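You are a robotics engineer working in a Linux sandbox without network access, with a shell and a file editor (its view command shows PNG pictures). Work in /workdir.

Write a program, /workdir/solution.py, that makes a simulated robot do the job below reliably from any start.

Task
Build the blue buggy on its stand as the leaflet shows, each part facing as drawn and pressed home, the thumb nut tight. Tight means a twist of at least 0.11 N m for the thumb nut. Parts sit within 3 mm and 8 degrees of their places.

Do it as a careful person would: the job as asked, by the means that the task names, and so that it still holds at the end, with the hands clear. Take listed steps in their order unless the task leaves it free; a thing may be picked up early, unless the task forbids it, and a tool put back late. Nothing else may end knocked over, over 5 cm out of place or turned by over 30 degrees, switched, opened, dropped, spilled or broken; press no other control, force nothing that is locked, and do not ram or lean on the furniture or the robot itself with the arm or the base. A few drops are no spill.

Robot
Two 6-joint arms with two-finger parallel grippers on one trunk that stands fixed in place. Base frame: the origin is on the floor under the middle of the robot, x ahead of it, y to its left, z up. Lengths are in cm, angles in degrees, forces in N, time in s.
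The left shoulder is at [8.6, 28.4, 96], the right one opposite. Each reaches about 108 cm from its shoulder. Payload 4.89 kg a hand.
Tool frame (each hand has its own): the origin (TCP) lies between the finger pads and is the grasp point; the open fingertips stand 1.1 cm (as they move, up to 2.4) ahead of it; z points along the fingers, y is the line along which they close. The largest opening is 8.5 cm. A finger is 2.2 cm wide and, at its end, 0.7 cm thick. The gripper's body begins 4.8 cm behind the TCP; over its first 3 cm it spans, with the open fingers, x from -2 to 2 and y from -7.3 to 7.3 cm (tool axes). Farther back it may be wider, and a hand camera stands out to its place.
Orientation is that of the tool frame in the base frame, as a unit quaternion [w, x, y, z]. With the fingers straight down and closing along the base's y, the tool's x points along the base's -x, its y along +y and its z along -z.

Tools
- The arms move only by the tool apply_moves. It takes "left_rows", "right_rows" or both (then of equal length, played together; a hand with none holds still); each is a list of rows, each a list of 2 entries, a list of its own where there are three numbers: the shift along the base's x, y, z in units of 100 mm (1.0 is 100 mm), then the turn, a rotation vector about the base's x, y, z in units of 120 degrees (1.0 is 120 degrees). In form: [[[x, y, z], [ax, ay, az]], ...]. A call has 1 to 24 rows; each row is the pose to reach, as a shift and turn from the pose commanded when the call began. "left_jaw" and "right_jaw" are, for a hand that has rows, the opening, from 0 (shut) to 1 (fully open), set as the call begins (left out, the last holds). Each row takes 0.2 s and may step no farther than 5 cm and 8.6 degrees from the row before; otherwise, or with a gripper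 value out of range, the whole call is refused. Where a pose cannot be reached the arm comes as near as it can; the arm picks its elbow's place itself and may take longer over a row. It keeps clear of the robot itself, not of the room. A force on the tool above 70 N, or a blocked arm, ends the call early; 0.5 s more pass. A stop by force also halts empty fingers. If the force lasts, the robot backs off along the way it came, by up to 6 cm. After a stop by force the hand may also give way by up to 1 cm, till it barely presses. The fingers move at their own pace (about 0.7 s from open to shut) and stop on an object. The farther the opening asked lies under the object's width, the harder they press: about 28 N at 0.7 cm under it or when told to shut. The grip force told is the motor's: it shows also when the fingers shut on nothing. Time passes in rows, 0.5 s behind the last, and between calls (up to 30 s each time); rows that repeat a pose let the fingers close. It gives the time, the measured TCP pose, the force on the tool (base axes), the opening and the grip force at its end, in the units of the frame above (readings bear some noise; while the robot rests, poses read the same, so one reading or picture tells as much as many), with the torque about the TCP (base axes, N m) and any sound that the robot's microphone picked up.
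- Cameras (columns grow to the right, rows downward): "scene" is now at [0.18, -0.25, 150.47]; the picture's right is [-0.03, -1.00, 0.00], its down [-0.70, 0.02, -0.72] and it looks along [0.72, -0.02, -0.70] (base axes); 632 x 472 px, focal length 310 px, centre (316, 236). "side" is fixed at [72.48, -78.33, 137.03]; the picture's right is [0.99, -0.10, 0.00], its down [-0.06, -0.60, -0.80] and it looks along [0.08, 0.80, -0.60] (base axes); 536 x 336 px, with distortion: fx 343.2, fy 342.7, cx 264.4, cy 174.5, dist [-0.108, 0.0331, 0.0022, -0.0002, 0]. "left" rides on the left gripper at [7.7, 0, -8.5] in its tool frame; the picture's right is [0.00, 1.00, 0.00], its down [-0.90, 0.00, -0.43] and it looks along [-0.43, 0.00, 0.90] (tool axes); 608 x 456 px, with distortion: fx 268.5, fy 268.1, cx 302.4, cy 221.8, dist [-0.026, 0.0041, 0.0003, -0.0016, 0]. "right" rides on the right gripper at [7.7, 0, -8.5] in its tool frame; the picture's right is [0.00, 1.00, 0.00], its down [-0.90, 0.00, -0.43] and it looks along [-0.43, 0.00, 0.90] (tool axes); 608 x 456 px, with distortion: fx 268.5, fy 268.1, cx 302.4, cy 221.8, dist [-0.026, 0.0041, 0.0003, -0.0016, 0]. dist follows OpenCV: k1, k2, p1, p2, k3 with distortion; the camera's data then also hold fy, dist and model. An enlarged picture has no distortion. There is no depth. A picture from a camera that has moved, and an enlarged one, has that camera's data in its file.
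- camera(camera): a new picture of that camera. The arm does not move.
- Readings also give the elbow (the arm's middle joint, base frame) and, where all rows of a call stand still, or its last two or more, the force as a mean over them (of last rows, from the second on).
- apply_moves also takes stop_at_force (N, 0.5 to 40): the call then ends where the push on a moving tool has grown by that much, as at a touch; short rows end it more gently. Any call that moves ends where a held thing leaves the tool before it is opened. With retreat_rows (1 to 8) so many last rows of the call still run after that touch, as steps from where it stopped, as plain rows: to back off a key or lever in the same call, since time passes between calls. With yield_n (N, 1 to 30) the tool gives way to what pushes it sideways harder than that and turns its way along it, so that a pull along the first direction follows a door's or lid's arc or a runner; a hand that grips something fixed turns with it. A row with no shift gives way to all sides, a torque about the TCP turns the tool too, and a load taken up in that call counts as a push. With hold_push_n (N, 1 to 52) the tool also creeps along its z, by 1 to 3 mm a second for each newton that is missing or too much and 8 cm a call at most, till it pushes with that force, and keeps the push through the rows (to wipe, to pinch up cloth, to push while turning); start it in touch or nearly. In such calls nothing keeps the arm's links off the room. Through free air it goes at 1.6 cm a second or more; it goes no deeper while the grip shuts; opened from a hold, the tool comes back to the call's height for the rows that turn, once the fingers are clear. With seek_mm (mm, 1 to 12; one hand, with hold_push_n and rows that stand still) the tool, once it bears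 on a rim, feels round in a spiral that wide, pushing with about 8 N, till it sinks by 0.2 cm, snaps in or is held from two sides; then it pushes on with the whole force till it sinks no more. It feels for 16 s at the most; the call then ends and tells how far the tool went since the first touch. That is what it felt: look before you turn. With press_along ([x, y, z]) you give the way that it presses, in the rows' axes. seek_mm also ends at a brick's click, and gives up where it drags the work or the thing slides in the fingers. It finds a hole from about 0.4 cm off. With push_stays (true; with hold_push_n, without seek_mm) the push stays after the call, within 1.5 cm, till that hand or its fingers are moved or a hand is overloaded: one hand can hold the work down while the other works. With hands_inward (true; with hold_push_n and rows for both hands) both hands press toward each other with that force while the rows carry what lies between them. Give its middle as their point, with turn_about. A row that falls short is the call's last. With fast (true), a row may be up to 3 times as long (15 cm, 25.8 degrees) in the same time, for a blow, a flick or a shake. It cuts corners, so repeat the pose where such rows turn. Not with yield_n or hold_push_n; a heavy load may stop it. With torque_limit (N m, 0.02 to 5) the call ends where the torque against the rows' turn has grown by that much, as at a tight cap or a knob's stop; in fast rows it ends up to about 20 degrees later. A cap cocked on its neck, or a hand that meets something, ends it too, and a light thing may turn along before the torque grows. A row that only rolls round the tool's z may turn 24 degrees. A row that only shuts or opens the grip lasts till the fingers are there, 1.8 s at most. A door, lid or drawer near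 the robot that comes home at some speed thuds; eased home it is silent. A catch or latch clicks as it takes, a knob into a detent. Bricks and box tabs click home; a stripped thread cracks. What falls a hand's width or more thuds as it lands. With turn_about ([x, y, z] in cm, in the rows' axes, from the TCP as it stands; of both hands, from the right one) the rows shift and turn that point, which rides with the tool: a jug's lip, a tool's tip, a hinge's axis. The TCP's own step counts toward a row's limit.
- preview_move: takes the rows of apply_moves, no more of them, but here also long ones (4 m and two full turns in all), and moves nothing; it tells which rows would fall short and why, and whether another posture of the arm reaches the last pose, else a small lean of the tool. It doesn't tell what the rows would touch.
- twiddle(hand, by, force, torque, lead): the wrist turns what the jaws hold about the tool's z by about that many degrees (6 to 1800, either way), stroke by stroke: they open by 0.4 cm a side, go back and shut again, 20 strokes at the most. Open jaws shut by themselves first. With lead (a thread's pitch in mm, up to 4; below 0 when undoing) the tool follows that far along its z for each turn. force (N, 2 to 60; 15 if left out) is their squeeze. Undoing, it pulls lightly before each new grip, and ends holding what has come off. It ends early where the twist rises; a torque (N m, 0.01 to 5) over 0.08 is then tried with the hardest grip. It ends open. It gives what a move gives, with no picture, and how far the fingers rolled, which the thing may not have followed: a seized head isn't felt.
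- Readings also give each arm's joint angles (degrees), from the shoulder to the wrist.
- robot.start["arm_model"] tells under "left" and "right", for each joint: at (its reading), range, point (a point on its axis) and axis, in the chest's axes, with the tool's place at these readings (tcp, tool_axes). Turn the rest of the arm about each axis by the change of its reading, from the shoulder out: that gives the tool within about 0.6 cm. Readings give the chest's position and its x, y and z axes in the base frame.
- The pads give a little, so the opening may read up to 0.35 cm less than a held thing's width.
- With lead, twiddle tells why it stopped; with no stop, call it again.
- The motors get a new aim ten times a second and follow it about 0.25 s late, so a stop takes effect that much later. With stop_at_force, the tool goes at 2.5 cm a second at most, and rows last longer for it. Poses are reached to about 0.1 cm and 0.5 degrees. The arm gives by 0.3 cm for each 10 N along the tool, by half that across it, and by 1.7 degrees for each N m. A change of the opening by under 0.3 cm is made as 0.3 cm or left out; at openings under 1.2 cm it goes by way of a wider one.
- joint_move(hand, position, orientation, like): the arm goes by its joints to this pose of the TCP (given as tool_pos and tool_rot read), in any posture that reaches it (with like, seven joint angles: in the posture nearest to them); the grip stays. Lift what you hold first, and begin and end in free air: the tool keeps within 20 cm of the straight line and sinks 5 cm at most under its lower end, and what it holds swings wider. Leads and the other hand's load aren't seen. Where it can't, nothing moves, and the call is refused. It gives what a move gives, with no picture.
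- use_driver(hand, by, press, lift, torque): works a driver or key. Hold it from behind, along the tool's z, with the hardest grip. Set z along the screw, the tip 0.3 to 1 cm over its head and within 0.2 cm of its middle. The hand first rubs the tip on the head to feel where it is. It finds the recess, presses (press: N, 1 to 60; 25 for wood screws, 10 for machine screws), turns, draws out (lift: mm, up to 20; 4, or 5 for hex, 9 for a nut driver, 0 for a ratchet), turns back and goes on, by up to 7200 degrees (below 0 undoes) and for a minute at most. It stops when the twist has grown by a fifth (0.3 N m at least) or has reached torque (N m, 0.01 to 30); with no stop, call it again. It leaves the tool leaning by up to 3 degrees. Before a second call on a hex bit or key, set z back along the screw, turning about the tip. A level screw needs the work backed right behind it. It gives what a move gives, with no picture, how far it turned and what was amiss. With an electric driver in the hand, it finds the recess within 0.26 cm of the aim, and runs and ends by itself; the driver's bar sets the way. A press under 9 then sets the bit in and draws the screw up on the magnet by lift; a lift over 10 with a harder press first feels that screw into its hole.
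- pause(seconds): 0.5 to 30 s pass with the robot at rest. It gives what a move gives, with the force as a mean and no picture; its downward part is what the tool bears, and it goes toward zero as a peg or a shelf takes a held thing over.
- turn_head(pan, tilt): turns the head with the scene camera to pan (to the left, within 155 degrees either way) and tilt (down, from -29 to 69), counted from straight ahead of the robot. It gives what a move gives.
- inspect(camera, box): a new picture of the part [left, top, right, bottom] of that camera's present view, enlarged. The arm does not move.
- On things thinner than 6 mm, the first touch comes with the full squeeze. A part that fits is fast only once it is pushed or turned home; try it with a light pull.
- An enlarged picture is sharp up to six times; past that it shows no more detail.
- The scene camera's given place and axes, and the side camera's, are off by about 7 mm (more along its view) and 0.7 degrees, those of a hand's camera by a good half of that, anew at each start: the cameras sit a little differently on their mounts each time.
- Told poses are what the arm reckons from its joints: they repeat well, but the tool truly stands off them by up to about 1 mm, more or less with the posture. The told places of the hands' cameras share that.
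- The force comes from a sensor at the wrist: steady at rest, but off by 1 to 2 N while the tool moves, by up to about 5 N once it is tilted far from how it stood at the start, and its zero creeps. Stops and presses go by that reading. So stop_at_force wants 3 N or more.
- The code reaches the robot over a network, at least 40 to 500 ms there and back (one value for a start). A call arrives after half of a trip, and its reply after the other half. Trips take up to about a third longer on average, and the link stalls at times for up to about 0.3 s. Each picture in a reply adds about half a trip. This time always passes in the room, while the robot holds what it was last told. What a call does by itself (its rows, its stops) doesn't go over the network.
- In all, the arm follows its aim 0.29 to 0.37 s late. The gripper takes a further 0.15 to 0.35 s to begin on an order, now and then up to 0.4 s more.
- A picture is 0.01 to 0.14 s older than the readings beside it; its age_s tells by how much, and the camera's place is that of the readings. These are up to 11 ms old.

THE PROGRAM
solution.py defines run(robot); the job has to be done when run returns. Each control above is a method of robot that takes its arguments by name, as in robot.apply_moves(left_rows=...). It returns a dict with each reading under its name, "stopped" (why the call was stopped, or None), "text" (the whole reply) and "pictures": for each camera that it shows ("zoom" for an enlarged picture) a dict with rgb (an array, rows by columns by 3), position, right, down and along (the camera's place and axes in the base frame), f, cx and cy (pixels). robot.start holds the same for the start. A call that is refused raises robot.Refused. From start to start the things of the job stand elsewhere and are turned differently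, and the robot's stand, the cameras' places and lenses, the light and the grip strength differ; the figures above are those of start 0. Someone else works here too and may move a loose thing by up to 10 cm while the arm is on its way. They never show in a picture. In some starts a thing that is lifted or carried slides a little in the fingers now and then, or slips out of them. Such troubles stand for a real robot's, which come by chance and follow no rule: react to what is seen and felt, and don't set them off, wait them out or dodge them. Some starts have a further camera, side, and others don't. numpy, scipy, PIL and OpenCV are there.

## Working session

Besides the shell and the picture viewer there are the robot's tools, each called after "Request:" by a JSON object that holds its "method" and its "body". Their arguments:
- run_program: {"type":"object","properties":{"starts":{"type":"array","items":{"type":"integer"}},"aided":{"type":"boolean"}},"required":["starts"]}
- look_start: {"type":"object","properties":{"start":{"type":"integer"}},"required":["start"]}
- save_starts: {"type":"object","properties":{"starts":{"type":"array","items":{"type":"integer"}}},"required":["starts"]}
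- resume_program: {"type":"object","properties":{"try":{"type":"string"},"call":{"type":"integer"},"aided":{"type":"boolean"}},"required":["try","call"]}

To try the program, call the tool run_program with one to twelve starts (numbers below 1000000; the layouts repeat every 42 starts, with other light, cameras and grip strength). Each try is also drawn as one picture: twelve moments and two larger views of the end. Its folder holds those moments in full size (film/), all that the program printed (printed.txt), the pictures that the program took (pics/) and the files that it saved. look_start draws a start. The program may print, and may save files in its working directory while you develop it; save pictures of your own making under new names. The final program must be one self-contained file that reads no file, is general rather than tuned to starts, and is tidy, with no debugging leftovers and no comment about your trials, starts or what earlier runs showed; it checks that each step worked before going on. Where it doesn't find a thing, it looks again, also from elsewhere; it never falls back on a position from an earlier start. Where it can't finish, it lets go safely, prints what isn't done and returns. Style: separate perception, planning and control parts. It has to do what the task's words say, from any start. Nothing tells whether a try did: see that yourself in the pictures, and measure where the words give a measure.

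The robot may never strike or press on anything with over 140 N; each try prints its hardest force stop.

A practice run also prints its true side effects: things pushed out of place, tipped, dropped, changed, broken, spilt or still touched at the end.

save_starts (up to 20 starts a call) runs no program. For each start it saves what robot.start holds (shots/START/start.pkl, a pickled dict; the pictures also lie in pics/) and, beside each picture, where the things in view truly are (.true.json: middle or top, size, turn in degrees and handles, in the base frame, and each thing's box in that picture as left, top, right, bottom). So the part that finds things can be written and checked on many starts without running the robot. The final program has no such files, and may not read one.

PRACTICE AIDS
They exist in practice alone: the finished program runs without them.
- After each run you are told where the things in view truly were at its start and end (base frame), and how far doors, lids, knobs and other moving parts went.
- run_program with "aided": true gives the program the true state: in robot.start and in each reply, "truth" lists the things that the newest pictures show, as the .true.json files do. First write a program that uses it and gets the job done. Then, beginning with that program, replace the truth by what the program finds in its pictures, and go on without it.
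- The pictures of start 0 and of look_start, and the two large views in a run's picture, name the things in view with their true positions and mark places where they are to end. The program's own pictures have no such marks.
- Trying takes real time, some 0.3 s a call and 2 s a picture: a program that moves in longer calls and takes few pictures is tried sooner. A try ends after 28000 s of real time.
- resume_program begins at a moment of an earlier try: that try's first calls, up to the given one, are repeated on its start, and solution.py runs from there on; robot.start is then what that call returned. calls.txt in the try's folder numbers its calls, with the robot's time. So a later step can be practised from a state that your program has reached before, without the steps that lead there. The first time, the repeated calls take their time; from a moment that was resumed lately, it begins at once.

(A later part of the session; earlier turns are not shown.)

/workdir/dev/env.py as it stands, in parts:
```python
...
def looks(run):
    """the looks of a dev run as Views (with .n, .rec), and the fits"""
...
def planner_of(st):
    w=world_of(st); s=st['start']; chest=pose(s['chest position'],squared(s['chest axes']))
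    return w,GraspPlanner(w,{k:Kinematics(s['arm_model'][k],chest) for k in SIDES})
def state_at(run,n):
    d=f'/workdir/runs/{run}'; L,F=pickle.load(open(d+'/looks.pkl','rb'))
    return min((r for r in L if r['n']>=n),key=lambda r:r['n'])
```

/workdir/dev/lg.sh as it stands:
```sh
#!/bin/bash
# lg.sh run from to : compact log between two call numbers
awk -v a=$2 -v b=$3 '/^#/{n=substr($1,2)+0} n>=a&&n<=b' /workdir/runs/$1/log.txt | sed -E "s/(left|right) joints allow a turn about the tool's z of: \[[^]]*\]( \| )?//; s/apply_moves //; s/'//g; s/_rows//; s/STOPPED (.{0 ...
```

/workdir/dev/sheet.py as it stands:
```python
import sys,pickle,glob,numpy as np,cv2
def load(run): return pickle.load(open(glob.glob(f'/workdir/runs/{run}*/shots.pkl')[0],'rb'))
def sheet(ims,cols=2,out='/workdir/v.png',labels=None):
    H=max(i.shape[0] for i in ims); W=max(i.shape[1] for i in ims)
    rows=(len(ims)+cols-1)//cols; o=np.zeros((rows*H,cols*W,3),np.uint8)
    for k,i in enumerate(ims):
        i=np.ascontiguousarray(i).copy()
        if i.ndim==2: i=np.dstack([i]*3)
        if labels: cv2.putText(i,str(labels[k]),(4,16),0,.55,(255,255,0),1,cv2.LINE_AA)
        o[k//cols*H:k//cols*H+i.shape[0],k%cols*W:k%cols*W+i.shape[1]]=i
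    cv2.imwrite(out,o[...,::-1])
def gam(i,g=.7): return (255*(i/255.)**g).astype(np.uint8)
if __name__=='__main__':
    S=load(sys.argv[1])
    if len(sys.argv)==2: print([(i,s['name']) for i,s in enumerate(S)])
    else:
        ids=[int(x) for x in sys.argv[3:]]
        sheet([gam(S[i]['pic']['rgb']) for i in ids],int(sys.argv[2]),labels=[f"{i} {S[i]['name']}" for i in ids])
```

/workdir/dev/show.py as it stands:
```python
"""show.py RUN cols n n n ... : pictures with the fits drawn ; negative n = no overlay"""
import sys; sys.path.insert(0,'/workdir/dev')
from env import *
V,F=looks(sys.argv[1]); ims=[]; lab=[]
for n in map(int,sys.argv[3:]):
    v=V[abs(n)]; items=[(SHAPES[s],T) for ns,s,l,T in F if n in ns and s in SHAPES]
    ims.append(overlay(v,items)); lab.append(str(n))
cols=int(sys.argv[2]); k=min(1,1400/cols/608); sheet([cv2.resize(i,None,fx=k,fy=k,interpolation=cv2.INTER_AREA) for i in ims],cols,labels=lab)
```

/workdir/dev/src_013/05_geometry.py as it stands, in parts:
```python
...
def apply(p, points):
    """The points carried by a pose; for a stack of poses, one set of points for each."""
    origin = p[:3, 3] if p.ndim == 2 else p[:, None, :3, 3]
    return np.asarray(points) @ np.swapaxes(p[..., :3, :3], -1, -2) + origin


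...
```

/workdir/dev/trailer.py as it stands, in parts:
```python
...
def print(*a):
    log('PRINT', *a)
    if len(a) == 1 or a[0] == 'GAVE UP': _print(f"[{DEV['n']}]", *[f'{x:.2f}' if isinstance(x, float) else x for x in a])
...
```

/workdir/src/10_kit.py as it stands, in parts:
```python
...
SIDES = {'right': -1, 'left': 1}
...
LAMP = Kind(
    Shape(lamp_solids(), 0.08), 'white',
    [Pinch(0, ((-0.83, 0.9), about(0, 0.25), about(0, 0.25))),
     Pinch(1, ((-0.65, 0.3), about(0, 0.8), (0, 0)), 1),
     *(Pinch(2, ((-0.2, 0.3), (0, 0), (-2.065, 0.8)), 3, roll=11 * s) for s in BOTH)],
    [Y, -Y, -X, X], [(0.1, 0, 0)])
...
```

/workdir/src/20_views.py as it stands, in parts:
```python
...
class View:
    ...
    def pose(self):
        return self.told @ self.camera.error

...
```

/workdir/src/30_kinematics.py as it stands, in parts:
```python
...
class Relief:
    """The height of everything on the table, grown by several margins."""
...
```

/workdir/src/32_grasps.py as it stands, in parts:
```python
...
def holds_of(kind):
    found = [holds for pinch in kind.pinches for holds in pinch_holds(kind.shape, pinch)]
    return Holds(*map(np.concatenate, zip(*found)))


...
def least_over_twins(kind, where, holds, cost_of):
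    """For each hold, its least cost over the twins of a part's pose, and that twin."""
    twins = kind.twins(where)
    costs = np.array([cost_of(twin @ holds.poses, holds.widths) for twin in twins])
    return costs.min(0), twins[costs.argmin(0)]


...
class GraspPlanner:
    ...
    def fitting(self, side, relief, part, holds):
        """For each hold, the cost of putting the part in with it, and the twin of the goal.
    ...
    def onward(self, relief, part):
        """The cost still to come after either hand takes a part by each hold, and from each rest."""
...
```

Request:
{"method": "run_program", "body": {"starts": [48,61,20,46,27,92,52,95,91,66,44,47]}}

```text
start 48: the program ran to its end; ended at 1632 s after 680 calls; force stops 0; side effects: none; picture: runs/022_start48/film.png
truly, at the start (base frame, cm): gear motor middle [85.9, 30.1, 75.7], turned 169.0 degrees; gear motor middle [88.9, -22.2, 75.7], turned -4.0 degrees; motor clamp middle [70.6, 29.2, 75.8], turned -96.0 degrees; buggy wheel middle [85.0, 19.7, 77.4], turned -1.0 degrees; head lamp middle [63.6, 21.6, 74.7], turned 59.0 degrees; buggy wheel middle [90.2, -11.9, 77.4], turned -3.0 degrees; head lamp middle [90.7, -4.9, 74.8], turned 121.0 degrees; thumb nut middle [85.6, -5.1, 75.1], turned 100.0 degrees; orange battery pack middle [78.6, -10.0, 75.5], turned 106.0 degrees; kit controller middle [78.1, 30.1, 76.2], turned -96.0 degrees; driver shield middle [87.8, -28.1, 75.3], turned -77.0 degrees; distance sensor middle [76.1, 18.7, 75.8], turned 12.0 degrees; plug-in receiver middle [68.0, -31.0, 74.7], turned 158.0 degrees; chassis parts card middle [78.4, 24.9, 75.1], turned -96.0 degrees; buggy chassis middle [78.3, 5.0, 79.8], turned -90.0 degrees
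truly, at the end (base frame, cm): gear motor middle [81.3, 9.5, 79.8], turned 98.0 degrees; gear motor middle [81.3, 0.7, 79.8], turned -88.0 degrees; motor clamp middle [82.3, 5.1, 81.3], turned 90.0 degrees; buggy wheel middle [83.4, 11.3, 79.8], turned 180.0 degrees; head lamp middle [69.8, 8.8, 80.3], turned -89.0 degrees; buggy wheel middle [83.4, -1.1, 79.8], turned 0.0 degrees; head lamp middle [69.9, 1.2, 80.3], turned -89.0 degrees; thumb nut middle [82.3, 5.1, 82.4], turned 161.0 degrees; orange battery pack middle [86.7, 5.1, 80.1], turned -90.0 degrees; kit controller middle [74.7, 5.2, 80.0], turned -89.0 degrees; driver shield middle [74.7, 5.1, 81.0], turned -89.0 degrees; distance sensor middle [69.4, 5.0, 80.4], turned -90.0 degrees; plug-in receiver middle [78.9, 5.1, 80.4], turned -90.0 degrees
[193] thumb nut: it has shifted in the fingers
[258] right lamp: the fingers can't get at it
[680] The buggy is built.
calls 680 pictures 179 real 2632

start 61: the program ran to its end; ended at 1576 s after 623 calls; force stops 0; side effects: none; picture: runs/022_start61/film.png
truly, at the start (base frame, cm): gear motor middle [87.7, 25.9, 75.7], turned 166.0 degrees; gear motor middle [87.9, -27.0, 75.7], turned -1.0 degrees; motor clamp middle [72.4, 25.7, 75.8], turned -98.0 degrees; buggy wheel middle [86.3, 15.6, 77.4], turned -4.0 degrees; head lamp middle [93.0, 15.3, 74.7], turned -16.0 degrees; buggy wheel middle [89.0, -16.7, 77.4], turned -1.0 degrees; head lamp middle [76.4, -8.8, 74.7], turned 9.0 degrees; thumb nut middle [77.5, -13.7, 75.3], turned -90.0 degrees; orange battery pack middle [81.4, -20.5, 75.5], turned 158.0 degrees; kit controller middle [80.0, 26.2, 76.2], turned -98.0 degrees; driver shield middle [87.5, -32.5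, 75.3], turned -169.0 degrees; distance sensor middle [77.9, 14.4, 75.7], turned 28.0 degrees; plug-in receiver middle [77.3, -32.0, 74.7], turned 125.0 degrees; chassis parts card middle [80.0, 21.1, 75.1], turned -98.0 degrees; buggy chassis middle [78.3, 0.0, 79.8], turned -90.0 degrees
truly, at the end (base frame, cm): gear motor middle [81.3, 4.3, 79.8], turned 100.0 degrees; gear motor middle [81.3, -4.5, 79.8], turned 80.0 degrees; motor clamp middle [82.3, -0.1, 81.3], turned -90.0 degrees; buggy wheel middle [83.4, 6.1, 79.8], turned 11.0 degrees; head lamp middle [69.8, 3.7, 80.3], turned -89.0 degrees; buggy wheel middle [83.4, -6.3, 79.8], turned 0.0 degrees; head lamp middle [69.8, -3.9, 80.3], turned -90.0 degrees; thumb nut middle [82.3, -0.1, 82.5], turned 17.0 degrees; orange battery pack middle [86.7, -0.1, 80.1], turned -90.0 degrees; kit controller middle [74.7, 0.0, 80.0], turned -90.0 degrees; driver shield middle [74.7, -0.1, 81.0], turned -89.0 degrees; distance sensor middle [69.4, -0.1, 80.4], turned -90.0 degrees; plug-in receiver middle [78.9, -0.1, 80.4], turned -90.0 degrees
[623] The buggy is built.
calls 623 pictures 169 real 2400

start 20: the program ran to its end; ended at 1291 s after 603 calls; force stops 0; side effects: none; picture: runs/022_start20/film.png
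truly, at the start (base frame, cm): gear motor middle [86.3, 19.8, 75.7], turned 177.0 degrees; gear motor middle [85.9, -30.9, 75.7], turned 2.0 degrees; motor clamp middle [71.3, 16.9, 75.8], turned -88.0 degrees; buggy wheel middle [86.8, 9.5, 77.4], turned 7.0 degrees; head lamp middle [66.7, 4.8, 74.7], turned -72.0 degrees; buggy wheel middle [86.0, -20.5, 77.4], turned 4.0 degrees; head lamp middle [77.9, -13.7, 74.7], turned 155.0 degrees; thumb nut middle [67.8, -24.0, 75.3], turned 138.0 degrees; orange battery pack middle [68.3, -17.6, 75.5], turned 85.0 degrees; kit controller middle [78.6, 18.8, 76.2], turned -88.0 degrees; driver shield middle [77.5, -37.7, 75.1], turned -117.0 degrees; distance sensor middle [78.5, 9.2, 76.6], turned -88.0 degrees; plug-in receiver middle [67.0, -37.5, 74.7], turned -130.0 degrees; chassis parts card middle [79.6, 13.7, 75.1], turned -88.0 degrees; power parts card middle [79.0, -25.0, 74.8], turned -90.0 degrees; buggy chassis middle [78.3, -5.0, 79.8], turned -90.0 degrees
truly, at the end (base frame, cm): gear motor middle [81.3, -0.6, 79.8], turned 101.0 degrees; gear motor middle [81.2, -9.4, 79.8], turned 79.0 degrees; motor clamp middle [82.2, -5.0, 81.3], turned -91.0 degrees; buggy wheel middle [83.4, 1.2, 79.8], turned 175.0 degrees; head lamp middle [69.8, -1.2, 80.3], turned -91.0 degrees; buggy wheel middle [83.3, -11.3, 79.8], turned -1.0 degrees; head lamp middle [69.8, -8.8, 80.3], turned -90.0 degrees; thumb nut middle [82.2, -5.0, 82.5], turned 58.0 degrees; orange battery pack middle [86.6, -5.0, 80.1], turned -90.0 degrees; kit controller middle [74.6, -4.9, 80.0], turned -90.0 degrees; driver shield middle [74.7, -5.0, 81.0], turned -91.0 degrees; distance sensor middle [69.4, -5.0, 80.4], turned -90.0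 degrees; plug-in receiver middle [78.8, -5.0, 80.4], turned -90.0 degrees
[535] left lamp: the fingers can't get at it
[603] The buggy is built.
calls 603 pictures 164 real 2107

start 46: the program ran to its end; ended at 1332 s after 615 calls; force stops 0; side effects: none; picture: runs/022_start46/film.png
truly, at the start (base frame, cm): gear motor middle [85.2, 20.5, 75.7], turned 173.0 degrees; gear motor middle [85.9, -30.9, 75.7], turned 3.0 degrees; motor clamp middle [70.1, 18.4, 75.8], turned -91.0 degrees; buggy wheel middle [85.2, 10.1, 77.4], turned 4.0 degrees; head lamp middle [89.4, 24.4, 75.3], turned 170.0 degrees; buggy wheel middle [86.0, -20.5, 77.4], turned 4.0 degrees; head lamp middle [75.1, -13.5, 74.7], turned 14.0 degrees; thumb nut middle [66.4, -20.4, 75.0], turned 23.0 degrees; orange battery pack middle [78.5, -20.2, 76.0], turned -90.0 degrees; kit controller middle [77.5, 19.8, 76.2], turned -91.0 degrees; driver shield middle [79.2, -40.0, 75.1], turned 167.0 degrees; distance sensor middle [76.9, 10.3, 76.6], turned -91.0 degrees; plug-in receiver middle [65.9, -35.0, 74.7], turned 130.0 degrees; chassis parts card middle [78.2, 14.7, 75.1], turned -91.0 degrees
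truly, at the end (base frame, cm): gear motor middle [81.2, -0.7, 79.8], turned 101.0 degrees; gear motor middle [81.3, -9.4, 79.8], turned 80.0 degrees; motor clamp middle [82.2, -5.0, 81.3], turned 91.0 degrees; buggy wheel middle [83.3, 1.1, 79.8], turned -180.0 degrees; head lamp middle [69.8, -1.3, 80.3], turned -90.0 degrees; buggy wheel middle [83.4, -11.3, 79.8], turned 174.0 degrees; head lamp middle [69.8, -8.9, 80.3], turned -90.0 degrees; thumb nut middle [82.2, -5.1, 82.5], turned 109.0 degrees; orange battery pack middle [86.6, -5.0, 80.1], turned -90.0 degrees; kit controller middle [74.6, -5.0, 80.0], turned -90.0 degrees; driver shield middle [74.6, -5.1, 81.0], turned -90.0 degrees; distance sensor middle [69.4, -5.2, 80.5], turned -89.0 degrees; plug-in receiver middle [78.8, -5.1, 80.4], turned -90.0 degrees
[489] left lamp: the fingers can't get at it
[500] left lamp: the fingers can't get at it
[511] left lamp: the fingers can't get at it
[521] left lamp: the fingers can't get at it
[539] left lamp: it has shifted in the fingers
[615] The buggy is built.
calls 615 pictures 163 real 2132

start 27: the program ran to its end; ended at 1321 s after 587 calls; force stops 0; side effects: none; picture: runs/022_start27/film.png
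truly, at the start (base frame, cm): gear motor middle [83.0, 24.6, 75.7], turned 178.0 degrees; gear motor middle [85.8, -26.0, 75.7], turned 3.0 degrees; motor clamp middle [68.0, 21.5, 75.8], turned -87.0 degrees; buggy wheel middle [83.5, 14.2, 77.4], turned 7.0 degrees; head lamp middle [65.9, 9.2, 75.3], turned -167.0 degrees; buggy wheel middle [86.0, -15.6, 77.4], turned 4.0 degrees; head lamp middle [70.2, -20.6, 75.3], turned -84.0 degrees; thumb nut middle [74.4, -18.1, 75.3], turned 174.0 degrees; orange battery pack middle [78.5, -15.2, 76.0], turned -91.0 degrees; kit controller middle [75.3, 23.5, 76.2], turned -87.0 degrees; driver shield middle [95.5, -25.3, 75.1], turned 138.0 degrees; distance sensor middle [75.3, 11.7, 75.7], turned 7.0 degrees; plug-in receiver middle [72.0, -28.7, 75.3], turned 44.0 degrees; power parts card middle [79.0, -20.0, 74.8], turned -91.0 degrees; buggy chassis middle [78.3, 0.0, 79.8], turned -90.0 degrees; chassis parts card middle [76.4, 18.4, 75.1], turned -87.0 degrees
truly, at the end (base frame, cm): gear motor middle [81.3, 4.3, 79.8], turned 101.0 degrees; gear motor middle [81.3, -4.4, 79.8], turned 80.0 degrees; motor clamp middle [82.3, -0.1, 81.3], turned 91.0 degrees; buggy wheel middle [83.3, 6.1, 79.8], turned -180.0 degrees; head lamp middle [69.8, 3.7, 80.3], turned -90.0 degrees; buggy wheel middle [83.4, -6.3, 79.8], turned 0.0 degrees; head lamp middle [69.8, -3.9, 80.3], turned -90.0 degrees; thumb nut middle [82.3, -0.1, 82.5], turned -128.0 degrees; orange battery pack middle [86.7, -0.1, 80.1], turned -90.0 degrees; kit controller middle [74.7, 0.0, 80.0], turned -90.0 degrees; driver shield middle [74.6, -0.1, 81.0], turned -90.0 degrees; distance sensor middle [69.4, -0.1, 80.4], turned -89.0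 degrees; plug-in receiver middle [78.9, -0.1, 80.4], turned -90.0 degrees
[587] The buggy is built.
calls 587 pictures 160 real 2126

start 92: the program ran to its end; ended at 1755 s after 770 calls; force stops 0; side effects: kit lamp1 on the floor; picture: runs/022_start92/film.png
truly, at the start (base frame, cm): gear motor middle [87.5, 26.0, 75.7], turned 172.0 degrees; gear motor middle [85.9, -25.9, 75.7], turned 4.0 degrees; motor clamp middle [72.3, 24.5, 75.8], turned -93.0 degrees; buggy wheel middle [87.0, 15.6, 77.4], turned 1.0 degrees; head lamp middle [69.1, 12.2, 75.3], turned 34.0 degrees; buggy wheel middle [86.0, -15.5, 77.4], turned 4.0 degrees; head lamp middle [68.8, -8.2, 74.9], turned 96.0 degrees; thumb nut middle [76.9, -21.1, 75.3], turned 14.0 degrees; orange battery pack middle [67.6, -18.4, 75.5], turned -168.0 degrees; kit controller middle [79.8, 25.6, 76.2], turned -93.0 degrees; driver shield middle [83.4, -34.6, 75.1], turned -21.0 degrees; distance sensor middle [80.1, 13.6, 75.3], turned -130.0 degrees; plug-in receiver middle [89.4, -31.8, 74.7], turned 86.0 degrees; buggy chassis middle [78.3, 0.0, 79.8], turned -90.0 degrees; power parts card middle [79.0, -20.0, 74.8], turned -90.0 degrees; chassis parts card middle [80.3, 20.5, 75.1], turned -93.0 degrees
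truly, at the end (base frame, cm): gear motor middle [81.3, 4.3, 79.8], turned 100.0 degrees; gear motor middle [81.4, -4.4, 79.8], turned 80.0 degrees; motor clamp middle [82.3, -0.1, 81.3], turned 90.0 degrees; buggy wheel middle [83.4, 6.1, 79.8], turned -180.0 degrees; head lamp middle [69.8, 3.7, 80.3], turned -90.0 degrees; buggy wheel middle [83.5, -6.3, 79.8], turned 0.0 degrees; head lamp middle [46.0, -5.6, 0.7], turned 89.0 degrees; thumb nut middle [82.3, -0.1, 82.5], turned -126.0 degrees; orange battery pack middle [86.7, 0.0, 80.1], turned -89.0 degrees; kit controller middle [74.7, 0.0, 80.0], turned -90.0 degrees; driver shield middle [74.7, -0.1, 81.0], turned -90.0 degrees; distance sensor middle [69.5, -0.1, 80.4], turned -88.0 degrees; plug-in receiver middle [78.9, -0.1, 80.4], turned -88.0 degrees; buggy chassis middle [78.4, -0.1, 79.8], turned -90.0 degrees; build stand middle [79.1, 0.0, 76.5], turned -90.0 degrees; power parts card middle [79.0, -20.0, 74.8], turned -90.0 degrees
[486] distance sensor: the right arm fell short (None)
[527] right lamp: the fingers can't get at it
[538] right lamp: the fingers can't get at it
[548] right lamp: the fingers can't get at it
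[559] right lamp: the fingers can't get at it
[617] right lamp: the right lamp isn't to be found
[661] right lamp: the right lamp isn't to be found
[713] right lamp: the right lamp isn't to be found
[713] GAVE UP the right lamp couldn't be put on
[770] Traceback (most recent call last):
  File "solution.py", line 2963, in run
    try: (EXPERIMENT or _run)(robot)
         ~~~~~~~~~~~~~~~~~~~~^^^^^^^
  File "solution.py", line 2825, in run
    builder.review(part)
    ~~~~~~~~~~~~~~^^^^^^
  File "solution.py", line 2800, in review
    short, aside, degrees = self.scout.inspect(part)
                            ~~~~~~~~~~~~~~~~~~^^^^^^
  File "solution.py", line 2420, in inspect
    views = self.look_round(self.nearest_hand(part.middle), part, 2, 23, part.shape.radius + 4)
                                              ^^^^^^^^^^^
  File "solution.py", line 1104, in middle
    return apply(self.pose, self.shape.middle)
  File "solution.py", line 90, in apply
    origin = p[:3, 3] if p.ndim == 2 else p[:, None, :3, 3]
                         ^^^^^^
AttributeError: 'NoneType' object has no attribute 'ndim'

calls 770 pictures 227 real 2648

start 52: the program ran to its end; ended at 1643 s after 688 calls; force stops 0; side effects: none; picture: runs/022_start52/film.png
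truly, at the start (base frame, cm): gear motor middle [90.5, 30.3, 75.7], turned 177.0 degrees; gear motor middle [90.9, -20.9, 75.7], turned 3.0 degrees; motor clamp middle [75.5, 27.3, 75.8], turned -88.0 degrees; buggy wheel middle [91.1, 19.9, 77.4], turned 7.0 degrees; head lamp middle [91.4, 36.3, 74.7], turned 96.0 degrees; buggy wheel middle [91.0, -10.5, 77.4], turned 4.0 degrees; head lamp middle [77.4, -4.5, 75.1], turned 94.0 degrees; thumb nut middle [94.5, -4.4, 75.1], turned 141.0 degrees; orange battery pack middle [82.9, -12.1, 75.5], turned 47.0 degrees; kit controller middle [82.9, 29.2, 76.2], turned -88.0 degrees; driver shield middle [100.5, -20.5, 75.1], turned -135.0 degrees; distance sensor middle [81.0, 15.7, 75.3], turned -167.0 degrees; plug-in receiver middle [71.4, -22.4, 74.7], turned -74.0 degrees; chassis parts card middle [83.9, 24.1, 75.1], turned -88.0 degrees
truly, at the end (base frame, cm): gear motor middle [86.2, 9.3, 79.8], turned 101.0 degrees; gear motor middle [86.3, 0.5, 79.8], turned 80.0 degrees; motor clamp middle [87.2, 4.9, 81.3], turned 90.0 degrees; buggy wheel middle [88.3, 11.2, 79.8], turned -180.0 degrees; head lamp middle [74.8, 8.7, 80.3], turned -89.0 degrees; buggy wheel middle [88.4, -1.3, 79.8], turned 0.0 degrees; head lamp middle [74.8, 1.1, 80.3], turned -90.0 degrees; thumb nut middle [87.3, 4.9, 82.5], turned 169.0 degrees; orange battery pack middle [91.7, 4.9, 80.1], turned -90.0 degrees; kit controller middle [79.7, 5.0, 80.0], turned -90.0 degrees; driver shield middle [79.7, 4.9, 81.0], turned -89.0 degrees; distance sensor middle [74.4, 4.9, 80.4], turned -90.0 degrees; plug-in receiver middle [83.9, 4.9, 80.4], turned -90.0 degrees
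[186] thumb nut: it doesn't show in the fingers
[541] right lamp: it has shifted in the fingers
[688] The buggy is built.
calls 688 pictures 183 real 2595

start 95: the program ran to its end; ended at 1528 s after 644 calls; force stops 0; side effects: none; picture: runs/022_start95/film.png
truly, at the start (base frame, cm): gear motor middle [88.3, 31.3, 75.7], turned 169.0 degrees; gear motor middle [90.9, -20.9, 75.7], turned 2.0 degrees; motor clamp middle [73.1, 30.5, 75.8], turned -96.0 degrees; buggy wheel middle [87.4, 21.0, 77.4], turned -1.0 degrees; head lamp middle [73.7, 19.3, 75.3], turned 60.0 degrees; buggy wheel middle [91.0, -10.5, 77.4], turned 4.0 degrees; head lamp middle [73.9, -3.0, 74.7], turned 86.0 degrees; thumb nut middle [94.4, -14.4, 75.3], turned 96.0 degrees; orange battery pack middle [93.9, -4.6, 75.5], turned 168.0 degrees; kit controller middle [80.6, 31.3, 76.2], turned -96.0 degrees; driver shield middle [73.9, -26.4, 75.1], turned 82.0 degrees; distance sensor middle [87.7, 26.0, 75.3], turned -152.0 degrees; plug-in receiver middle [92.3, -27.0, 74.7], turned -171.0 degrees
truly, at the end (base frame, cm): gear motor middle [86.3, 9.4, 79.8], turned 100.0 degrees; gear motor middle [86.3, 0.6, 79.8], turned 80.0 degrees; motor clamp middle [87.3, 5.0, 81.3], turned -90.0 degrees; buggy wheel middle [88.4, 11.2, 79.8], turned -180.0 degrees; head lamp middle [74.8, 8.8, 80.3], turned -90.0 degrees; buggy wheel middle [88.4, -1.3, 79.8], turned 0.0 degrees; head lamp middle [74.8, 1.2, 80.3], turned -89.0 degrees; thumb nut middle [87.3, 5.0, 82.5], turned -68.0 degrees; orange battery pack middle [91.7, 5.0, 80.1], turned -90.0 degrees; kit controller middle [79.7, 5.1, 80.0], turned -90.0 degrees; driver shield middle [79.7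, 5.0, 81.0], turned -90.0 degrees; distance sensor middle [74.4, 5.0, 80.4], turned -90.0 degrees; plug-in receiver middle [83.9, 4.9, 80.4], turned -91.0 degrees
[547] left lamp: the fingers can't get at it
[557] left lamp: the fingers can't get at it
[567] left lamp: the fingers can't get at it
[578] left lamp: the fingers can't get at it
[644] The buggy is built.
calls 644 pictures 172 real 2426

start 91: the program ran to its end; ended at 1616 s after 776 calls; force stops 0; side effects: kit lamp1 on the floor; picture: runs/022_start91/film.png
truly, at the start (base frame, cm): gear motor middle [83.9, 25.3, 75.7], turned 177.0 degrees; gear motor middle [85.9, -25.9, 75.7], turned 3.0 degrees; motor clamp middle [68.9, 22.4, 75.8], turned -88.0 degrees; buggy wheel middle [84.3, 14.9, 77.4], turned 6.0 degrees; head lamp middle [70.9, 11.1, 75.3], turned 43.0 degrees; buggy wheel middle [86.0, -15.5, 77.4], turned 4.0 degrees; head lamp middle [66.4, -17.4, 74.7], turned -152.0 degrees; thumb nut middle [74.4, -8.1, 75.1], turned -3.0 degrees; orange battery pack middle [78.5, -15.2, 76.0], turned -90.0 degrees; kit controller middle [76.2, 24.2, 76.2], turned -88.0 degrees; driver shield middle [75.1, -34.8, 75.1], turned -172.0 degrees; distance sensor middle [85.0, 9.8, 75.3], turned 163.0 degrees; plug-in receiver middle [92.0, -25.3, 74.7], turned 55.0 degrees; power parts card middle [79.0, -20.0, 74.8], turned -90.0 degrees; buggy chassis middle [78.3, 0.0, 79.8], turned -90.0 degrees; chassis parts card middle [77.2, 19.2, 75.1], turned -88.0 degrees
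truly, at the end (base frame, cm): gear motor middle [81.3, 4.3, 79.8], turned 100.0 degrees; gear motor middle [81.3, -4.5, 79.8], turned 80.0 degrees; motor clamp middle [82.2, -0.1, 81.3], turned 90.0 degrees; buggy wheel middle [83.3, 6.2, 79.8], turned -180.0 degrees; head lamp middle [69.8, -3.9, 80.3], turned -90.0 degrees; buggy wheel middle [83.4, -6.3, 79.8], turned 0.0 degrees; head lamp middle [17.1, 3.3, 0.7], turned 39.0 degrees; thumb nut middle [82.2, -0.1, 82.5], turned 144.0 degrees; orange battery pack middle [86.6, 0.0, 80.1], turned -90.0 degrees; kit controller middle [74.6, 0.0, 80.0], turned -90.0 degrees; driver shield middle [74.6, -0.1, 81.0], turned -90.0 degrees; distance sensor middle [69.4, -0.2, 80.4], turned -89.0 degrees; plug-in receiver middle [78.8, -0.1, 80.4], turned -91.0 degrees
[524] right lamp: the fingers shut on something of another width
[584] left lamp: the fingers can't get at it
[596] left lamp: the fingers can't get at it
[608] left lamp: the fingers can't get at it
[668] left lamp: the left lamp isn't to be found
[696] left lamp: the left lamp isn't to be found
[739] left lamp: the left lamp isn't to be found
[739] GAVE UP the left lamp couldn't be put on
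[776] Not done: left lamp.
calls 776 pictures 238 real 2540

start 66: the program ran to its end; ended at 1351 s after 631 calls; force stops 0; side effects: none; picture: runs/022_start66/film.png
truly, at the start (base frame, cm): gear motor middle [87.1, 26.4, 75.7], turned 172.0 degrees; gear motor middle [85.9, -25.9, 75.7], turned 4.0 degrees; motor clamp middle [72.0, 24.7, 75.8], turned -93.0 degrees; buggy wheel middle [86.8, 16.1, 77.4], turned 2.0 degrees; head lamp middle [71.9, 10.2, 74.7], turned 142.0 degrees; buggy wheel middle [86.0, -15.5, 77.4], turned 4.0 degrees; head lamp middle [86.4, -21.1, 75.3], turned 123.0 degrees; thumb nut middle [73.9, -13.0, 75.3], turned -62.0 degrees; orange battery pack middle [66.5, -14.7, 75.4], turned 128.0 degrees; kit controller middle [79.4, 26.0, 76.2], turned -93.0 degrees; driver shield middle [77.5, -31.1, 75.3], turned -2.0 degrees; distance sensor middle [76.4, 18.1, 75.4], turned 68.0 degrees; plug-in receiver middle [72.8, -23.5, 75.3], turned 16.0 degrees; power parts card middle [79.0, -20.0, 74.8], turned -90.0 degrees; chassis parts card middle [80.0, 20.9, 75.1], turned -93.0 degrees; buggy chassis middle [78.3, 0.0, 79.8], turned -90.0 degrees
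truly, at the end (base frame, cm): gear motor middle [81.1, 4.3, 79.8], turned 101.0 degrees; gear motor middle [81.2, -4.5, 79.8], turned 80.0 degrees; motor clamp middle [82.1, -0.1, 81.3], turned -90.0 degrees; buggy wheel middle [83.2, 6.1, 79.8], turned -179.0 degrees; head lamp middle [69.7, 3.6, 80.3], turned -90.0 degrees; buggy wheel middle [83.3, -6.3, 79.8], turned 0.0 degrees; head lamp middle [69.7, -4.0, 80.3], turned -88.0 degrees; thumb nut middle [82.2, -0.1, 82.5], turned 167.0 degrees; orange battery pack middle [86.6, -0.1, 80.1], turned -90.0 degrees; kit controller middle [74.6, -0.1, 80.0], turned -90.0 degrees; driver shield middle [74.6, -0.2, 81.0], turned -90.0 degrees; distance sensor middle [69.3, -0.2, 80.4], turned -89.0 degrees; plug-in receiver middle [78.8, -0.1, 80.5], turned -90.0 degrees
[542] left lamp: the fingers can't get at it
[631] The buggy is built.
calls 631 pictures 167 real 2152

start 44: the program ran to its end; ended at 1305 s after 596 calls; force stops 0; side effects: none; picture: runs/022_start44/film.png
truly, at the start (base frame, cm): gear motor middle [89.2, 30.3, 75.7], turned 176.0 degrees; gear motor middle [90.9, -20.9, 75.7], turned 5.0 degrees; motor clamp middle [74.2, 27.6, 75.8], turned -89.0 degrees; buggy wheel middle [89.6, 19.9, 77.4], turned 6.0 degrees; head lamp middle [77.9, 17.3, 75.3], turned 92.0 degrees; buggy wheel middle [91.0, -10.5, 77.4], turned 4.0 degrees; head lamp middle [83.5, -8.0, 75.3], turned 33.0 degrees; thumb nut middle [79.4, -9.4, 75.3], turned 101.0 degrees; orange battery pack middle [96.7, -15.5, 75.4], turned -139.0 degrees; kit controller middle [81.6, 29.3, 76.2], turned -89.0 degrees; driver shield middle [82.7, -31.0, 75.1], turned 18.0 degrees; distance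 sensor middle [87.6, 23.6, 75.3], turned 165.0 degrees; plug-in receiver middle [75.1, -31.4, 74.7], turned 126.0 degrees; power parts card middle [84.0, -15.0, 74.8], turned -90.0 degrees; buggy chassis middle [83.3, 5.0, 79.8], turned -90.0 degrees; chassis parts card middle [82.5, 24.2, 75.1], turned -89.0 degrees
truly, at the end (base frame, cm): gear motor middle [86.3, 9.3, 79.8], turned 100.0 degrees; gear motor middle [86.3, 0.6, 79.8], turned 79.0 degrees; motor clamp middle [87.3, 5.0, 81.3], turned -90.0 degrees; buggy wheel middle [88.4, 11.2, 79.8], turned -180.0 degrees; head lamp middle [74.8, 8.8, 80.3], turned -90.0 degrees; buggy wheel middle [88.4, -1.2, 79.8], turned 0.0 degrees; head lamp middle [74.8, 1.2, 80.3], turned -90.0 degrees; thumb nut middle [87.3, 5.0, 82.5], turned 176.0 degrees; orange battery pack middle [91.7, 5.0, 80.1], turned -90.0 degrees; kit controller middle [79.7, 5.1, 80.0], turned -90.0 degrees; driver shield middle [79.7, 5.0, 81.0], turned -90.0 degrees; distance sensor middle [74.4, 5.0, 80.4], turned -90.0 degrees; plug-in receiver middle [83.9, 5.0, 80.4], turned -90.0 degrees
[323] battery pack: it doesn't show where it was
[596] The buggy is built.
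calls 596 pictures 166 real 2116

start 47: the program ran to its end; ended at 1356 s after 631 calls; force stops 0; side effects: none; picture: runs/022_start47/film.png
truly, at the start (base frame, cm): gear motor middle [90.7, 24.5, 75.7], turned 167.0 degrees; gear motor middle [90.9, -25.9, 75.7], turned 2.0 degrees; motor clamp middle [75.5, 24.2, 75.8], turned -98.0 degrees; buggy wheel middle [89.4, 14.2, 77.4], turned -3.0 degrees; head lamp middle [93.8, 18.6, 75.3], turned -36.0 degrees; buggy wheel middle [91.0, -15.5, 77.4], turned 4.0 degrees; head lamp middle [80.9, -15.6, 75.3], turned 19.0 degrees; thumb nut middle [87.7, -19.5, 75.3], turned -98.0 degrees; orange battery pack middle [78.9, -9.1, 75.4], turned -167.0 degrees; kit controller middle [83.0, 24.8, 76.2], turned -98.0 degrees; driver shield middle [77.3, -32.8, 75.1], turned -53.0 degrees; distance sensor middle [82.5, 15.6, 75.5], turned 87.0 degrees; plug-in receiver middle [86.7, -33.8, 74.7], turned 105.0 degrees; power parts card middle [84.0, -20.0, 74.8], turned -90.0 degrees; chassis parts card middle [83.1, 19.6, 75.1], turned -98.0 degrees; buggy chassis middle [83.3, 0.0, 79.8], turned -90.0 degrees
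truly, at the end (base frame, cm): gear motor middle [86.3, 4.4, 79.8], turned 100.0 degrees; gear motor middle [86.3, -4.4, 79.8], turned 80.0 degrees; motor clamp middle [87.3, 0.0, 81.3], turned -90.0 degrees; buggy wheel middle [88.4, 6.2, 79.8], turned 180.0 degrees; head lamp middle [74.8, 3.8, 80.3], turned -91.0 degrees; buggy wheel middle [88.4, -6.2, 79.8], turned 0.0 degrees; head lamp middle [74.8, -3.8, 80.3], turned -90.0 degrees; thumb nut middle [87.3, 0.0, 82.5], turned -119.0 degrees; orange battery pack middle [91.7, 0.0, 80.1], turned -90.0 degrees; kit controller middle [79.7, 0.1, 80.0], turned -90.0 degrees; driver shield middle [79.7, 0.0, 81.0], turned -90.0 degrees; distance sensor middle [74.4, 0.0, 80.4], turned -89.0 degrees; plug-in receiver middle [83.9, 0.0, 80.4], turned -90.0 degrees
[631] The buggy is built.
calls 631 pictures 173 real 2206
```

```bash
cd /workdir; for r in "022_start92 515 575" "022_start91 575 625"; do echo $r; dev/lg.sh $r 210 | grep -E "find_near|PICK|stop_at_force: [45]\}|PRINT|==" | cut -c1-175; done; grep -c "get at it" runs/021*/log.txt runs/020*/log.txt runs/019*/log.txt | grep -v ":0"
```

```text
022_start92 515 575
===== install right lamp from call 521 real 1952
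   PICK right lamp None
#524 1275.1 {right: 9, stop_at_force: 5} -> [72.48, -8.35, 77.01] F[0.3, 0.3, 0.8] gap 0.0  
#525 1278.8 {right: 14, stop_at_force: 4} -> [68.96, -8.38, 76.98] F[0.6, 0.2, 0.2] gap 0.0  
PRINT right lamp: the fingers cant get at it
== locate right lamp
   FIT find_near lamp [529, 532] e0.71 p0.61 n700 [66.97 -8.18 74.82] up [-1.   -0.01 -0.02] [ 0.5   0.09  0.01  0.68 -0.94 -6.11]
   PICK right lamp None
#535 1306.5 {right: 9, stop_at_force: 5} -> [70.51, -8.28, 76.94] F[0.1, 1.1, 0.5] gap 0.0  
#536 1310.1 {right: 14, stop_at_force: 4} -> [66.97, -8.28, 76.96] F[0.6, 1.1, 1.1] gap 0.0  
PRINT right lamp: the fingers cant get at it
== locate right lamp
   FIT find_near lamp [540, 543] e0.78 p0.62 n714 [64.85 -8.2  74.78] up [-1.  0.  0.] [ 0.34 -0.03 -0.03 -0.69  1.15  0.73]
   PICK right lamp None
#545 1339.5 {right: 9, stop_at_force: 5} -> [68.39, -8.28, 76.95] F[-0.2, 0.7, 0.7] gap 0.0  
#546 1343.1 {right: 14, stop_at_force: 4} -> [64.91, -8.25, 76.95] F[0.5, 0.9, 0.6] gap 0.0  
PRINT right lamp: the fingers cant get at it
== locate right lamp
   FIT find_near lamp [550, 553] e0.73 p0.64 n699 [62.93 -8.17 74.82] up [-1.   -0.01 -0.01] [ 0.53  0.04  0.04  0.48 -0.9  -0.51]
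   PICK right lamp None
#556 1374.9 {right: 9, stop_at_force: 5} -> [66.23, -9.51, 76.92] F[0.4, 0.8, 1.1] gap 0.0  
#557 1378.6 {right: 14, stop_at_force: 4} -> [62.95, -8.36, 76.92] F[0.3, 0.4, 0.3] gap 0.0  heard: thud, thud
PRINT right lamp: the fingers cant get at it
== locate right lamp
   FIT find_near lamp [561, 564] e0.26 p0.12 n421 [60.31 -5.9  76.4 ] up [ 0.   -0.81  0.58] [ 0.32  0.93  1.91 41.82 83.14 43.31]
022_start91 575 625
===== install left lamp from call 578 real 1988
   PICK left lamp None
#581 1266.6 {right: 9, stop_at_force: 5} -> [69.32, -17.19, 77.36] F[0.3, -0.1, 0.2] gap 0.0  
#582 1270.0 {right: 14, stop_at_force: 4} -> [65.85, -17.22, 77.32] F[0.5, -0.2, 0.7] gap 0.0  
PRINT left lamp: the fingers cant get at it
== locate left lamp
   FIT find_near lamp [586, 589] e0.79 p0.39 n463 [ 64.24 -17.66  74.74] up [0.93 0.07 0.37] [ 0.41 -0.22 -0.    3.35 -7.64 -8.69]
   PICK left lamp None
#593 1307.6 {left: 9, stop_at_force: 5} -> [66.3, -17.51, 77.19] F[0.2, 2.6, 0.5] gap 0.0  
#594 1311.1 {left: 14, stop_at_force: 4} -> [62.8, -17.44, 77.18] F[0.3, 2.8, -0.1] gap 0.0  
PRINT left lamp: the fingers cant get at it
== locate left lamp
   FIT find_near lamp [599, 602] e0.78 p0.33 n563 [ 61.88 -17.67  74.76] up [0.92 0.07 0.37] [ 0.15  0.    0.02  0.2   0.04 -8.08]
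   PICK left lamp None
#605 1350.0 {right: 9, stop_at_force: 5} -> [64.74, -16.45, 77.04] F[0.2, -0.4, 0.9] gap 0.0  
#606 1353.4 {right: 14, stop_at_force: 4} -> [61.45, -17.71, 77.04] F[0.5, -0.1, 0.5] gap 0.0  heard: thud, thud, thud
PRINT left lamp: the fingers cant get at it
== locate left lamp
   FIT find_near lamp [610, 613] e0.23 p0.12 n421 [ 60.61 -20.    75.6 ] up [ 0.5  -0.21  0.84] [  1.02  -2.4    1.15 -24.01  51.36 150.89]
   FIT find_near lamp [623, 625] e0.01 p0.05 n610 [94.26  1.41 74.81] up [-0.   -0.99 -0.16] [ -0.61  -0.16   0.11  -7.2  -20.65  -2.64]
runs/021_start20/log.txt:34
runs/021_start26/log.txt:2
runs/021_start49/log.txt:2
runs/021_start53/log.txt:1
runs/021_start61/log.txt:11
runs/020_start15/log.txt:1
runs/020_start19/log.txt:1
runs/020_start22/log.txt:13
runs/020_start24/log.txt:2
runs/019_start11/log.txt:4
```

```bash
cd /workdir/dev && cat > r18.py <<'E'
from env import *
def case(run,idx,n):
    V,F=looks(run); st=state_at(run,n)['state']; w,pl=planner_of(st); p=w.parts[idx]
    c=[T for ns,s,l,T in F if n in ns and l=='find_near']
    if c: p.pose=c[0]
    return w,pl,p
if __name__=='__main__':
  for run,idx,n in (('022_start92',11,543),('022_start91',12,589),('022_start46',12,488),('022_start95',12,546)):
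    w,pl,p=case(run,idx,n); relief=Relief(w,p); ahead,lying=pl.onward(relief,p); H=holds_of(LAMP)
    print(run,p.middle,p.pose[2,:3],'edge',w.edge,'lying',lying,'low',apply(p.pose,p.shape.outline)[:,2].min()-w.level)
    for side in SIDES:
        c,_=least_over_twins(LAMP,p.pose,H,partial(pl.stance,side,relief)); f=pl.fitting(side,relief,p,H)[0]
        for wd in np.unique(H.widths):
            m=H.widths==wd
            print('  ',side,round(wd,2),m.sum(),'stance',np.isfinite(c[m]).sum(),'ahead',np.isfinite(ahead[side][m]).sum(),'both',np.isfinite((c+ahead[side])[m]).sum(),'fit',np.isfinite(f[m]).sum())
E
python3 r18.py
```

```text
022_start92 [64.85 -8.2  74.78] [-1.  0.  0.] edge 61.10191704998222 lying [  inf 20.32   inf   inf] low -0.1218082161116456
   right 1.6 3920 stance 624 ahead 0 both 0 fit 0
   right 1.73 4152 stance 0 ahead 1371 both 0 fit 996
   right 2.86 7080 stance 489 ahead 66 both 0 fit 0
   left 1.6 3920 stance 624 ahead 0 both 0 fit 0
   left 1.73 4152 stance 0 ahead 1153 both 0 fit 666
   left 2.86 7080 stance 444 ahead 66 both 0 fit 0
022_start91 [ 64.24 -17.66  74.74] [0.93 0.07 0.37] edge 61.05145849119569 lying [20.32 32.68   inf   inf] low -0.028291752688303973
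   right 1.6 3920 stance 381 ahead 0 both 0 fit 0
   right 1.73 4152 stance 0 ahead 1778 both 0 fit 763
   right 2.86 7080 stance 0 ahead 132 both 0 fit 0
   left 1.6 3920 stance 283 ahead 0 both 0 fit 0
   left 1.73 4152 stance 0 ahead 2008 both 0 fit 1105
   left 2.86 7080 stance 0 ahead 132 both 0 fit 0
022_start46 [87.02 24.33 75.25] [-0.   -0.98  0.2 ] edge 61.11573290754136 lying [20.32   inf   inf   inf] low 0.5495699497186308
   right 1.6 3920 stance 0 ahead 0 both 0 fit 0
   right 1.73 4152 stance 0 ahead 1323 both 0 fit 892
   right 2.86 7080 stance 0 ahead 66 both 0 fit 0
   left 1.6 3920 stance 0 ahead 0 both 0 fit 0
   left 1.73 4152 stance 139 ahead 1395 both 0 fit 1020
   left 2.86 7080 stance 285 ahead 66 both 0 fit 0
022_start95 [74.66 19.72 75.26] [-0.   -0.98  0.19] edge 66.15672803416791 lying [20.32   inf   inf   inf] low 0.5877439708612116
   right 1.6 3920 stance 0 ahead 0 both 0 fit 0
   right 1.73 4152 stance 0 ahead 1033 both 0 fit 503
   right 2.86 7080 stance 143 ahead 66 both 0 fit 0
   left 1.6 3920 stance 0 ahead 0 both 0 fit 0
   left 1.73 4152 stance 0 ahead 1418 both 0 fit 1043
   left 2.86 7080 stance 227 ahead 66 both 0 fit 0
```

```bash
cd /workdir && python3 dev/show.py 021_start27 3 605 608 622 625 676 679 >/dev/null 2>&1; cat src/22_search.py
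```

```text
def colour_features(rgb):
    """Two chroma coordinates and the log of the brightness, for table-balanced colours."""
    red, green, blue = np.moveaxis(rgb, -1, 0)
    total = red + green + blue + 0.25
    return np.stack([(red - green) / total, (red + green - 2 * blue) / (2 * total),
                     np.log(total / 3.25)], -1)


@lru_cache(None)
def paint_table():
    """For a grid of balanced colours, the chance of each paint."""
    levels = (np.arange(64) + 0.5) / 28
    features = colour_features(np.stack(np.meshgrid(levels, levels, levels, indexing='ij'), -1))
    odds = []
    for name in PAINTS:
        hue, chroma, light, *spreads = PAINT_COLOURS[name]
        local = (features @ turn(Z, hue) - [chroma, 0, light]) / spreads
        odds.append((1 + (local ** 2).sum(-1) / 8) ** -5.5 / np.prod(spreads))
    odds = np.stack(odds, -1).reshape(-1, len(PAINTS))
    return (odds / (odds.sum(1, keepdims=True) + 0.05)).astype(np.float32)


def paint_chances(view, rgb):
    cells = np.minimum(rgb / view.camera.white * 28, 63).astype(int)
    return paint_table()[(cells[..., 0] * 64 + cells[..., 1]) * 64 + cells[..., 2]]


def learn_white(views):
    """Takes the bare table's colour in some pictures of one camera as its white."""
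    colours = np.concatenate([v.rgb[::3, ::3].reshape(-1, 3) for v in views])
    grey = colours[np.ptp(colours, axis=1) < 0.25 * colours.max(1)]
    grey = grey[grey.mean(1) > 0.65 * np.percentile(grey.mean(1), 80)]
    views[0].camera.white = np.median(grey, axis=0)


def paint_weights(paints):
    """Weights of skin samples that give small patches of colour a fair say."""
    weights = (np.bincount(paints, minlength=1)[paints] + 4.0) ** -0.5
    return np.where(paints == PAINTS.index('silver'), 0, weights)


def paint_match(views, shape, where, others=()):
    """How well the colours in the pictures agree with the shape at this pose."""
    total, weight = 0.0, 1.0
    for view in views:
        points, paints = shape.skin(apply(inverse(where), view.eye))
        points = apply(where, points)
        seen = view.shows(points, others)
        if seen.any():
            colours = view.sample(view.project(points[seen])[None])[0]
            weights = paint_weights(paints[seen])
            total += weights @ paint_chances(view, colours)[np.arange(seen.sum()), paints[seen]]
            weight += weights.sum()
    return total / weight


def judge(views, shape, where, spread=0.2, prior=None, others=(), most=400):
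    """Refines a pose, and scores its colours as well."""
    fit = refine(views, shape, where, spread, prior, others, most)
    fit.paint = paint_match(views, shape, fit.pose, others)
    return fit


class Finder:
    """Searches pictures for one shape over many rotations, by sliding point templates."""

    EDGE_POINTS, SKIN_POINTS, HALO_POINTS, BINS = 60, 36, 14, 8
    SIGHTS = sphere_points(320)

    def __init__(self, shape, cell):
        self.shape, self.cell = shape, cell
        self.main_paint = np.bincount(shape.paints[shape.skin_solid]).argmax()
        self.templates = {}

    def _template(self, sight):
        """Edge, skin and halo points as seen along one sight line, with normals and paints."""
        if sight not in self.templates:
            shape, chance = self.shape, np.random.default_rng(sight)
            eye = shape.middle + self.SIGHTS[sight] * max(30, 4 * shape.radius)
            _, edges, normals, weights = shape.contour(eye, 300)
            halo = edges + 2 * self.cell * normals
            halo = halo[~shape.hides(2 * halo - eye, eye)]
            skin, paints = shape.skin(eye)
            picks = [chance.choice(len(w), n, len(w) < 2 * n, w / w.sum()) for w, n in (
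                (weights ** 2, self.EDGE_POINTS), (paint_weights(paints) + 1e-6, self.SKIN_POINTS),
                (np.ones(len(halo)), self.HALO_POINTS))]
            points = np.concatenate([edges[picks[0]], skin[picks[1]], halo[picks[2]]])
            self.templates[sight] = points - shape.middle, normals[picks[0]], paints[picks[1]]
        return self.templates[sight]

    def _responses(self, view, centre, axes, half):
        """Maps of edge direction and of paint, on a grid square to the line of sight."""
        fine = int(np.clip(self.cell * view.scale(centre) / 1.5, 1, 4))
        size = 2 * half + 1
        ticks = ((np.arange(size * fine) + 0.5) / fine - size / 2) * self.cell
        grid = centre + ticks[None, :, None] * axes[0] + ticks[:, None, None] * axes[1]
        blur = max(0.7, 0.4 * self.cell * view.scale(centre) / fine)
        rgb = view.sample(view.project(grid), cv2.GaussianBlur(view.rgb, (0, 0), blur))
        level = cv2.blur(rgb.mean(2), (5, 5)) + 40
        dx, dy = (cv2.Sobel(rgb, cv2.CV_32F, *d) / 8 for d in ((1, 0), (0, 1)))
        xx, yy, xy = ((p * q).sum(2) for p, q in ((dx, dx), (dy, dy), (dx, dy)))
        contrast = np.maximum(np.sqrt(xx + yy) - 1.2, 0) / level
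        strength, direction = contrast / (contrast + 0.04), 0.5 * np.arctan2(2 * xy, xx - yy)
        maps = [strength * np.cos(direction - k * np.pi / self.BINS) ** 8 for k in range(self.BINS)]
        chances = paint_chances(view, rgb)
        maps += [*np.moveaxis(chances, -1, 0), 1 - chances[..., self.main_paint]]
        maps = np.array(maps).reshape(-1, size, fine, size, fine)
        maps = np.concatenate([maps[:self.BINS].max((2, 4)), maps[self.BINS:].mean((2, 4))])
        return (100 * maps + 150 * ndimage.maximum_filter(maps, (1, 3, 3))).astype(np.uint8)

    def _slide(self, view, centre, rotations, shifts):
        """The score of each rotation at each shift across the line of sight."""
        toward, distance = unit(view.eye - centre), norm(view.eye - centre)
        across = unit(np.cross(toward, view.pose[:3, 1]))
        axes = np.array([across, np.cross(toward, across), toward])
        reach = int(1.15 * self.shape.radius / self.cell) + 4
        windows = sliding_window_view(self._responses(view, centre, axes, reach + shifts),
                                      (2 * shifts + 1,) * 2, axis=(1, 2))
        sights, which = np.unique((toward @ rotations @ self.SIGHTS.T).argmax(1), return_inverse=True)
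        points, normals, paints = (np.array(t)[which] for t in zip(*map(self._template, sights)))
        onto = (axes @ rotations).transpose(0, 2, 1)
        points, normals = points @ onto, normals @ onto
        cells = np.rint(points[..., :2] / (1 - points[..., 2:] / distance) / self.cell).astype(int)
        cells = np.clip(cells + reach, 0, 2 * reach)
        bins = np.rint(np.arctan2(normals[..., 1], normals[..., 0]) / np.pi * self.BINS).astype(int)
        halo = np.full((len(rotations), self.HALO_POINTS), self.BINS + len(PAINTS))
        channels = np.concatenate([bins % self.BINS, self.BINS + paints, halo], axis=1)
        scores = np.zeros((len(rotations), 2 * shifts + 1, 2 * shifts + 1), np.uint16)
        for k in range(channels.shape[1]):
            scores += windows[channels[:, k], cells[:, k, 1], cells[:, k, 0]]
        return scores, axes

    def guesses(self, views, centre, reach, rotations, places, count):
        """The best distinct poses; places gives, for a rotation, where the middle may lie."""
        shifts = int((reach + 0.5) / self.cell) + 1
        slid = [self._slide(view, centre, rotations, shifts) for view in views]
        found = []
        for k in np.argsort(-sum(s.max((1, 2)).astype(int) for s, _ in slid))[:400]:
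            middles = places(rotations[k])
            total = np.zeros(len(middles))
            for view, (scores, axes) in zip(views, slid):
                local = (middles - centre) @ axes.T
                cells = local[:, :2] / (1 - local[:, 2:] / norm(view.eye - centre)) / self.cell
                cells = np.rint(cells).astype(int) + shifts
                inside = np.all((cells >= 0) & (cells <= 2 * shifts), axis=1)
                total[inside] += scores[k, cells[inside, 1], cells[inside, 0]]
            origin = middles[total.argmax()] - rotations[k] @ self.shape.middle
            found.append((total.max(), pose(origin, rotations[k])))
        chosen = []
        for _, where in sorted(found, key=lambda f: -f[0]):
            if all(np.sum(where[:3, :3] * c[:3, :3]) < 2.88 or
                   norm(where[:3, 3] - c[:3, 3]) > 4 * self.cell for c in chosen):
                chosen.append(where)
                if len(chosen) == count:
                    break
        return chosen

    def best(self, views, guesses, others=()):
        fits = [judge(views, self.shape, where, 2 * self.cell, None, others, 160)
                for where in guesses]
        fits = sorted(fits, key=lambda fit: -fit.score)[:3]
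        return max((judge(views, self.shape, fit.pose, 0.2, None, others) for fit in fits),
                   key=lambda fit: fit.score)

    def lying(self, views, centre, reach, rotations, floors, count=14, others=()):
        """The best fit with the middle over a place near centre and the foot on one of the floors."""
        ticks = np.arange(-reach, reach + 1e-6, self.cell)
        feet = grid(ticks + centre[0], ticks + centre[1], floors)
        outline = self.shape.outline - self.shape.middle
        return self.best(views, self.guesses(views, centre, reach, rotations,
                                             lambda rot: feet - Z * (outline @ rot[2]).min(),
                                             count), others)


def spins(ups, step):
    """The rotations that turn one of these directions of a part upward, at every heading."""
    return np.concatenate([turn(Z, np.arange(0, 360, step)) @ shortest_turn(up, Z) for up in ups])


@lru_cache(None)
def finder(shape):
    return Finder(shape, 0.2 if shape.radius < 8 else 0.4)


@lru_cache(None)
def any_rotation():
    return np.concatenate([spins(sphere_points(90), 15), spins([X, -X, Y, -Y, Z, -Z], 10)])
```

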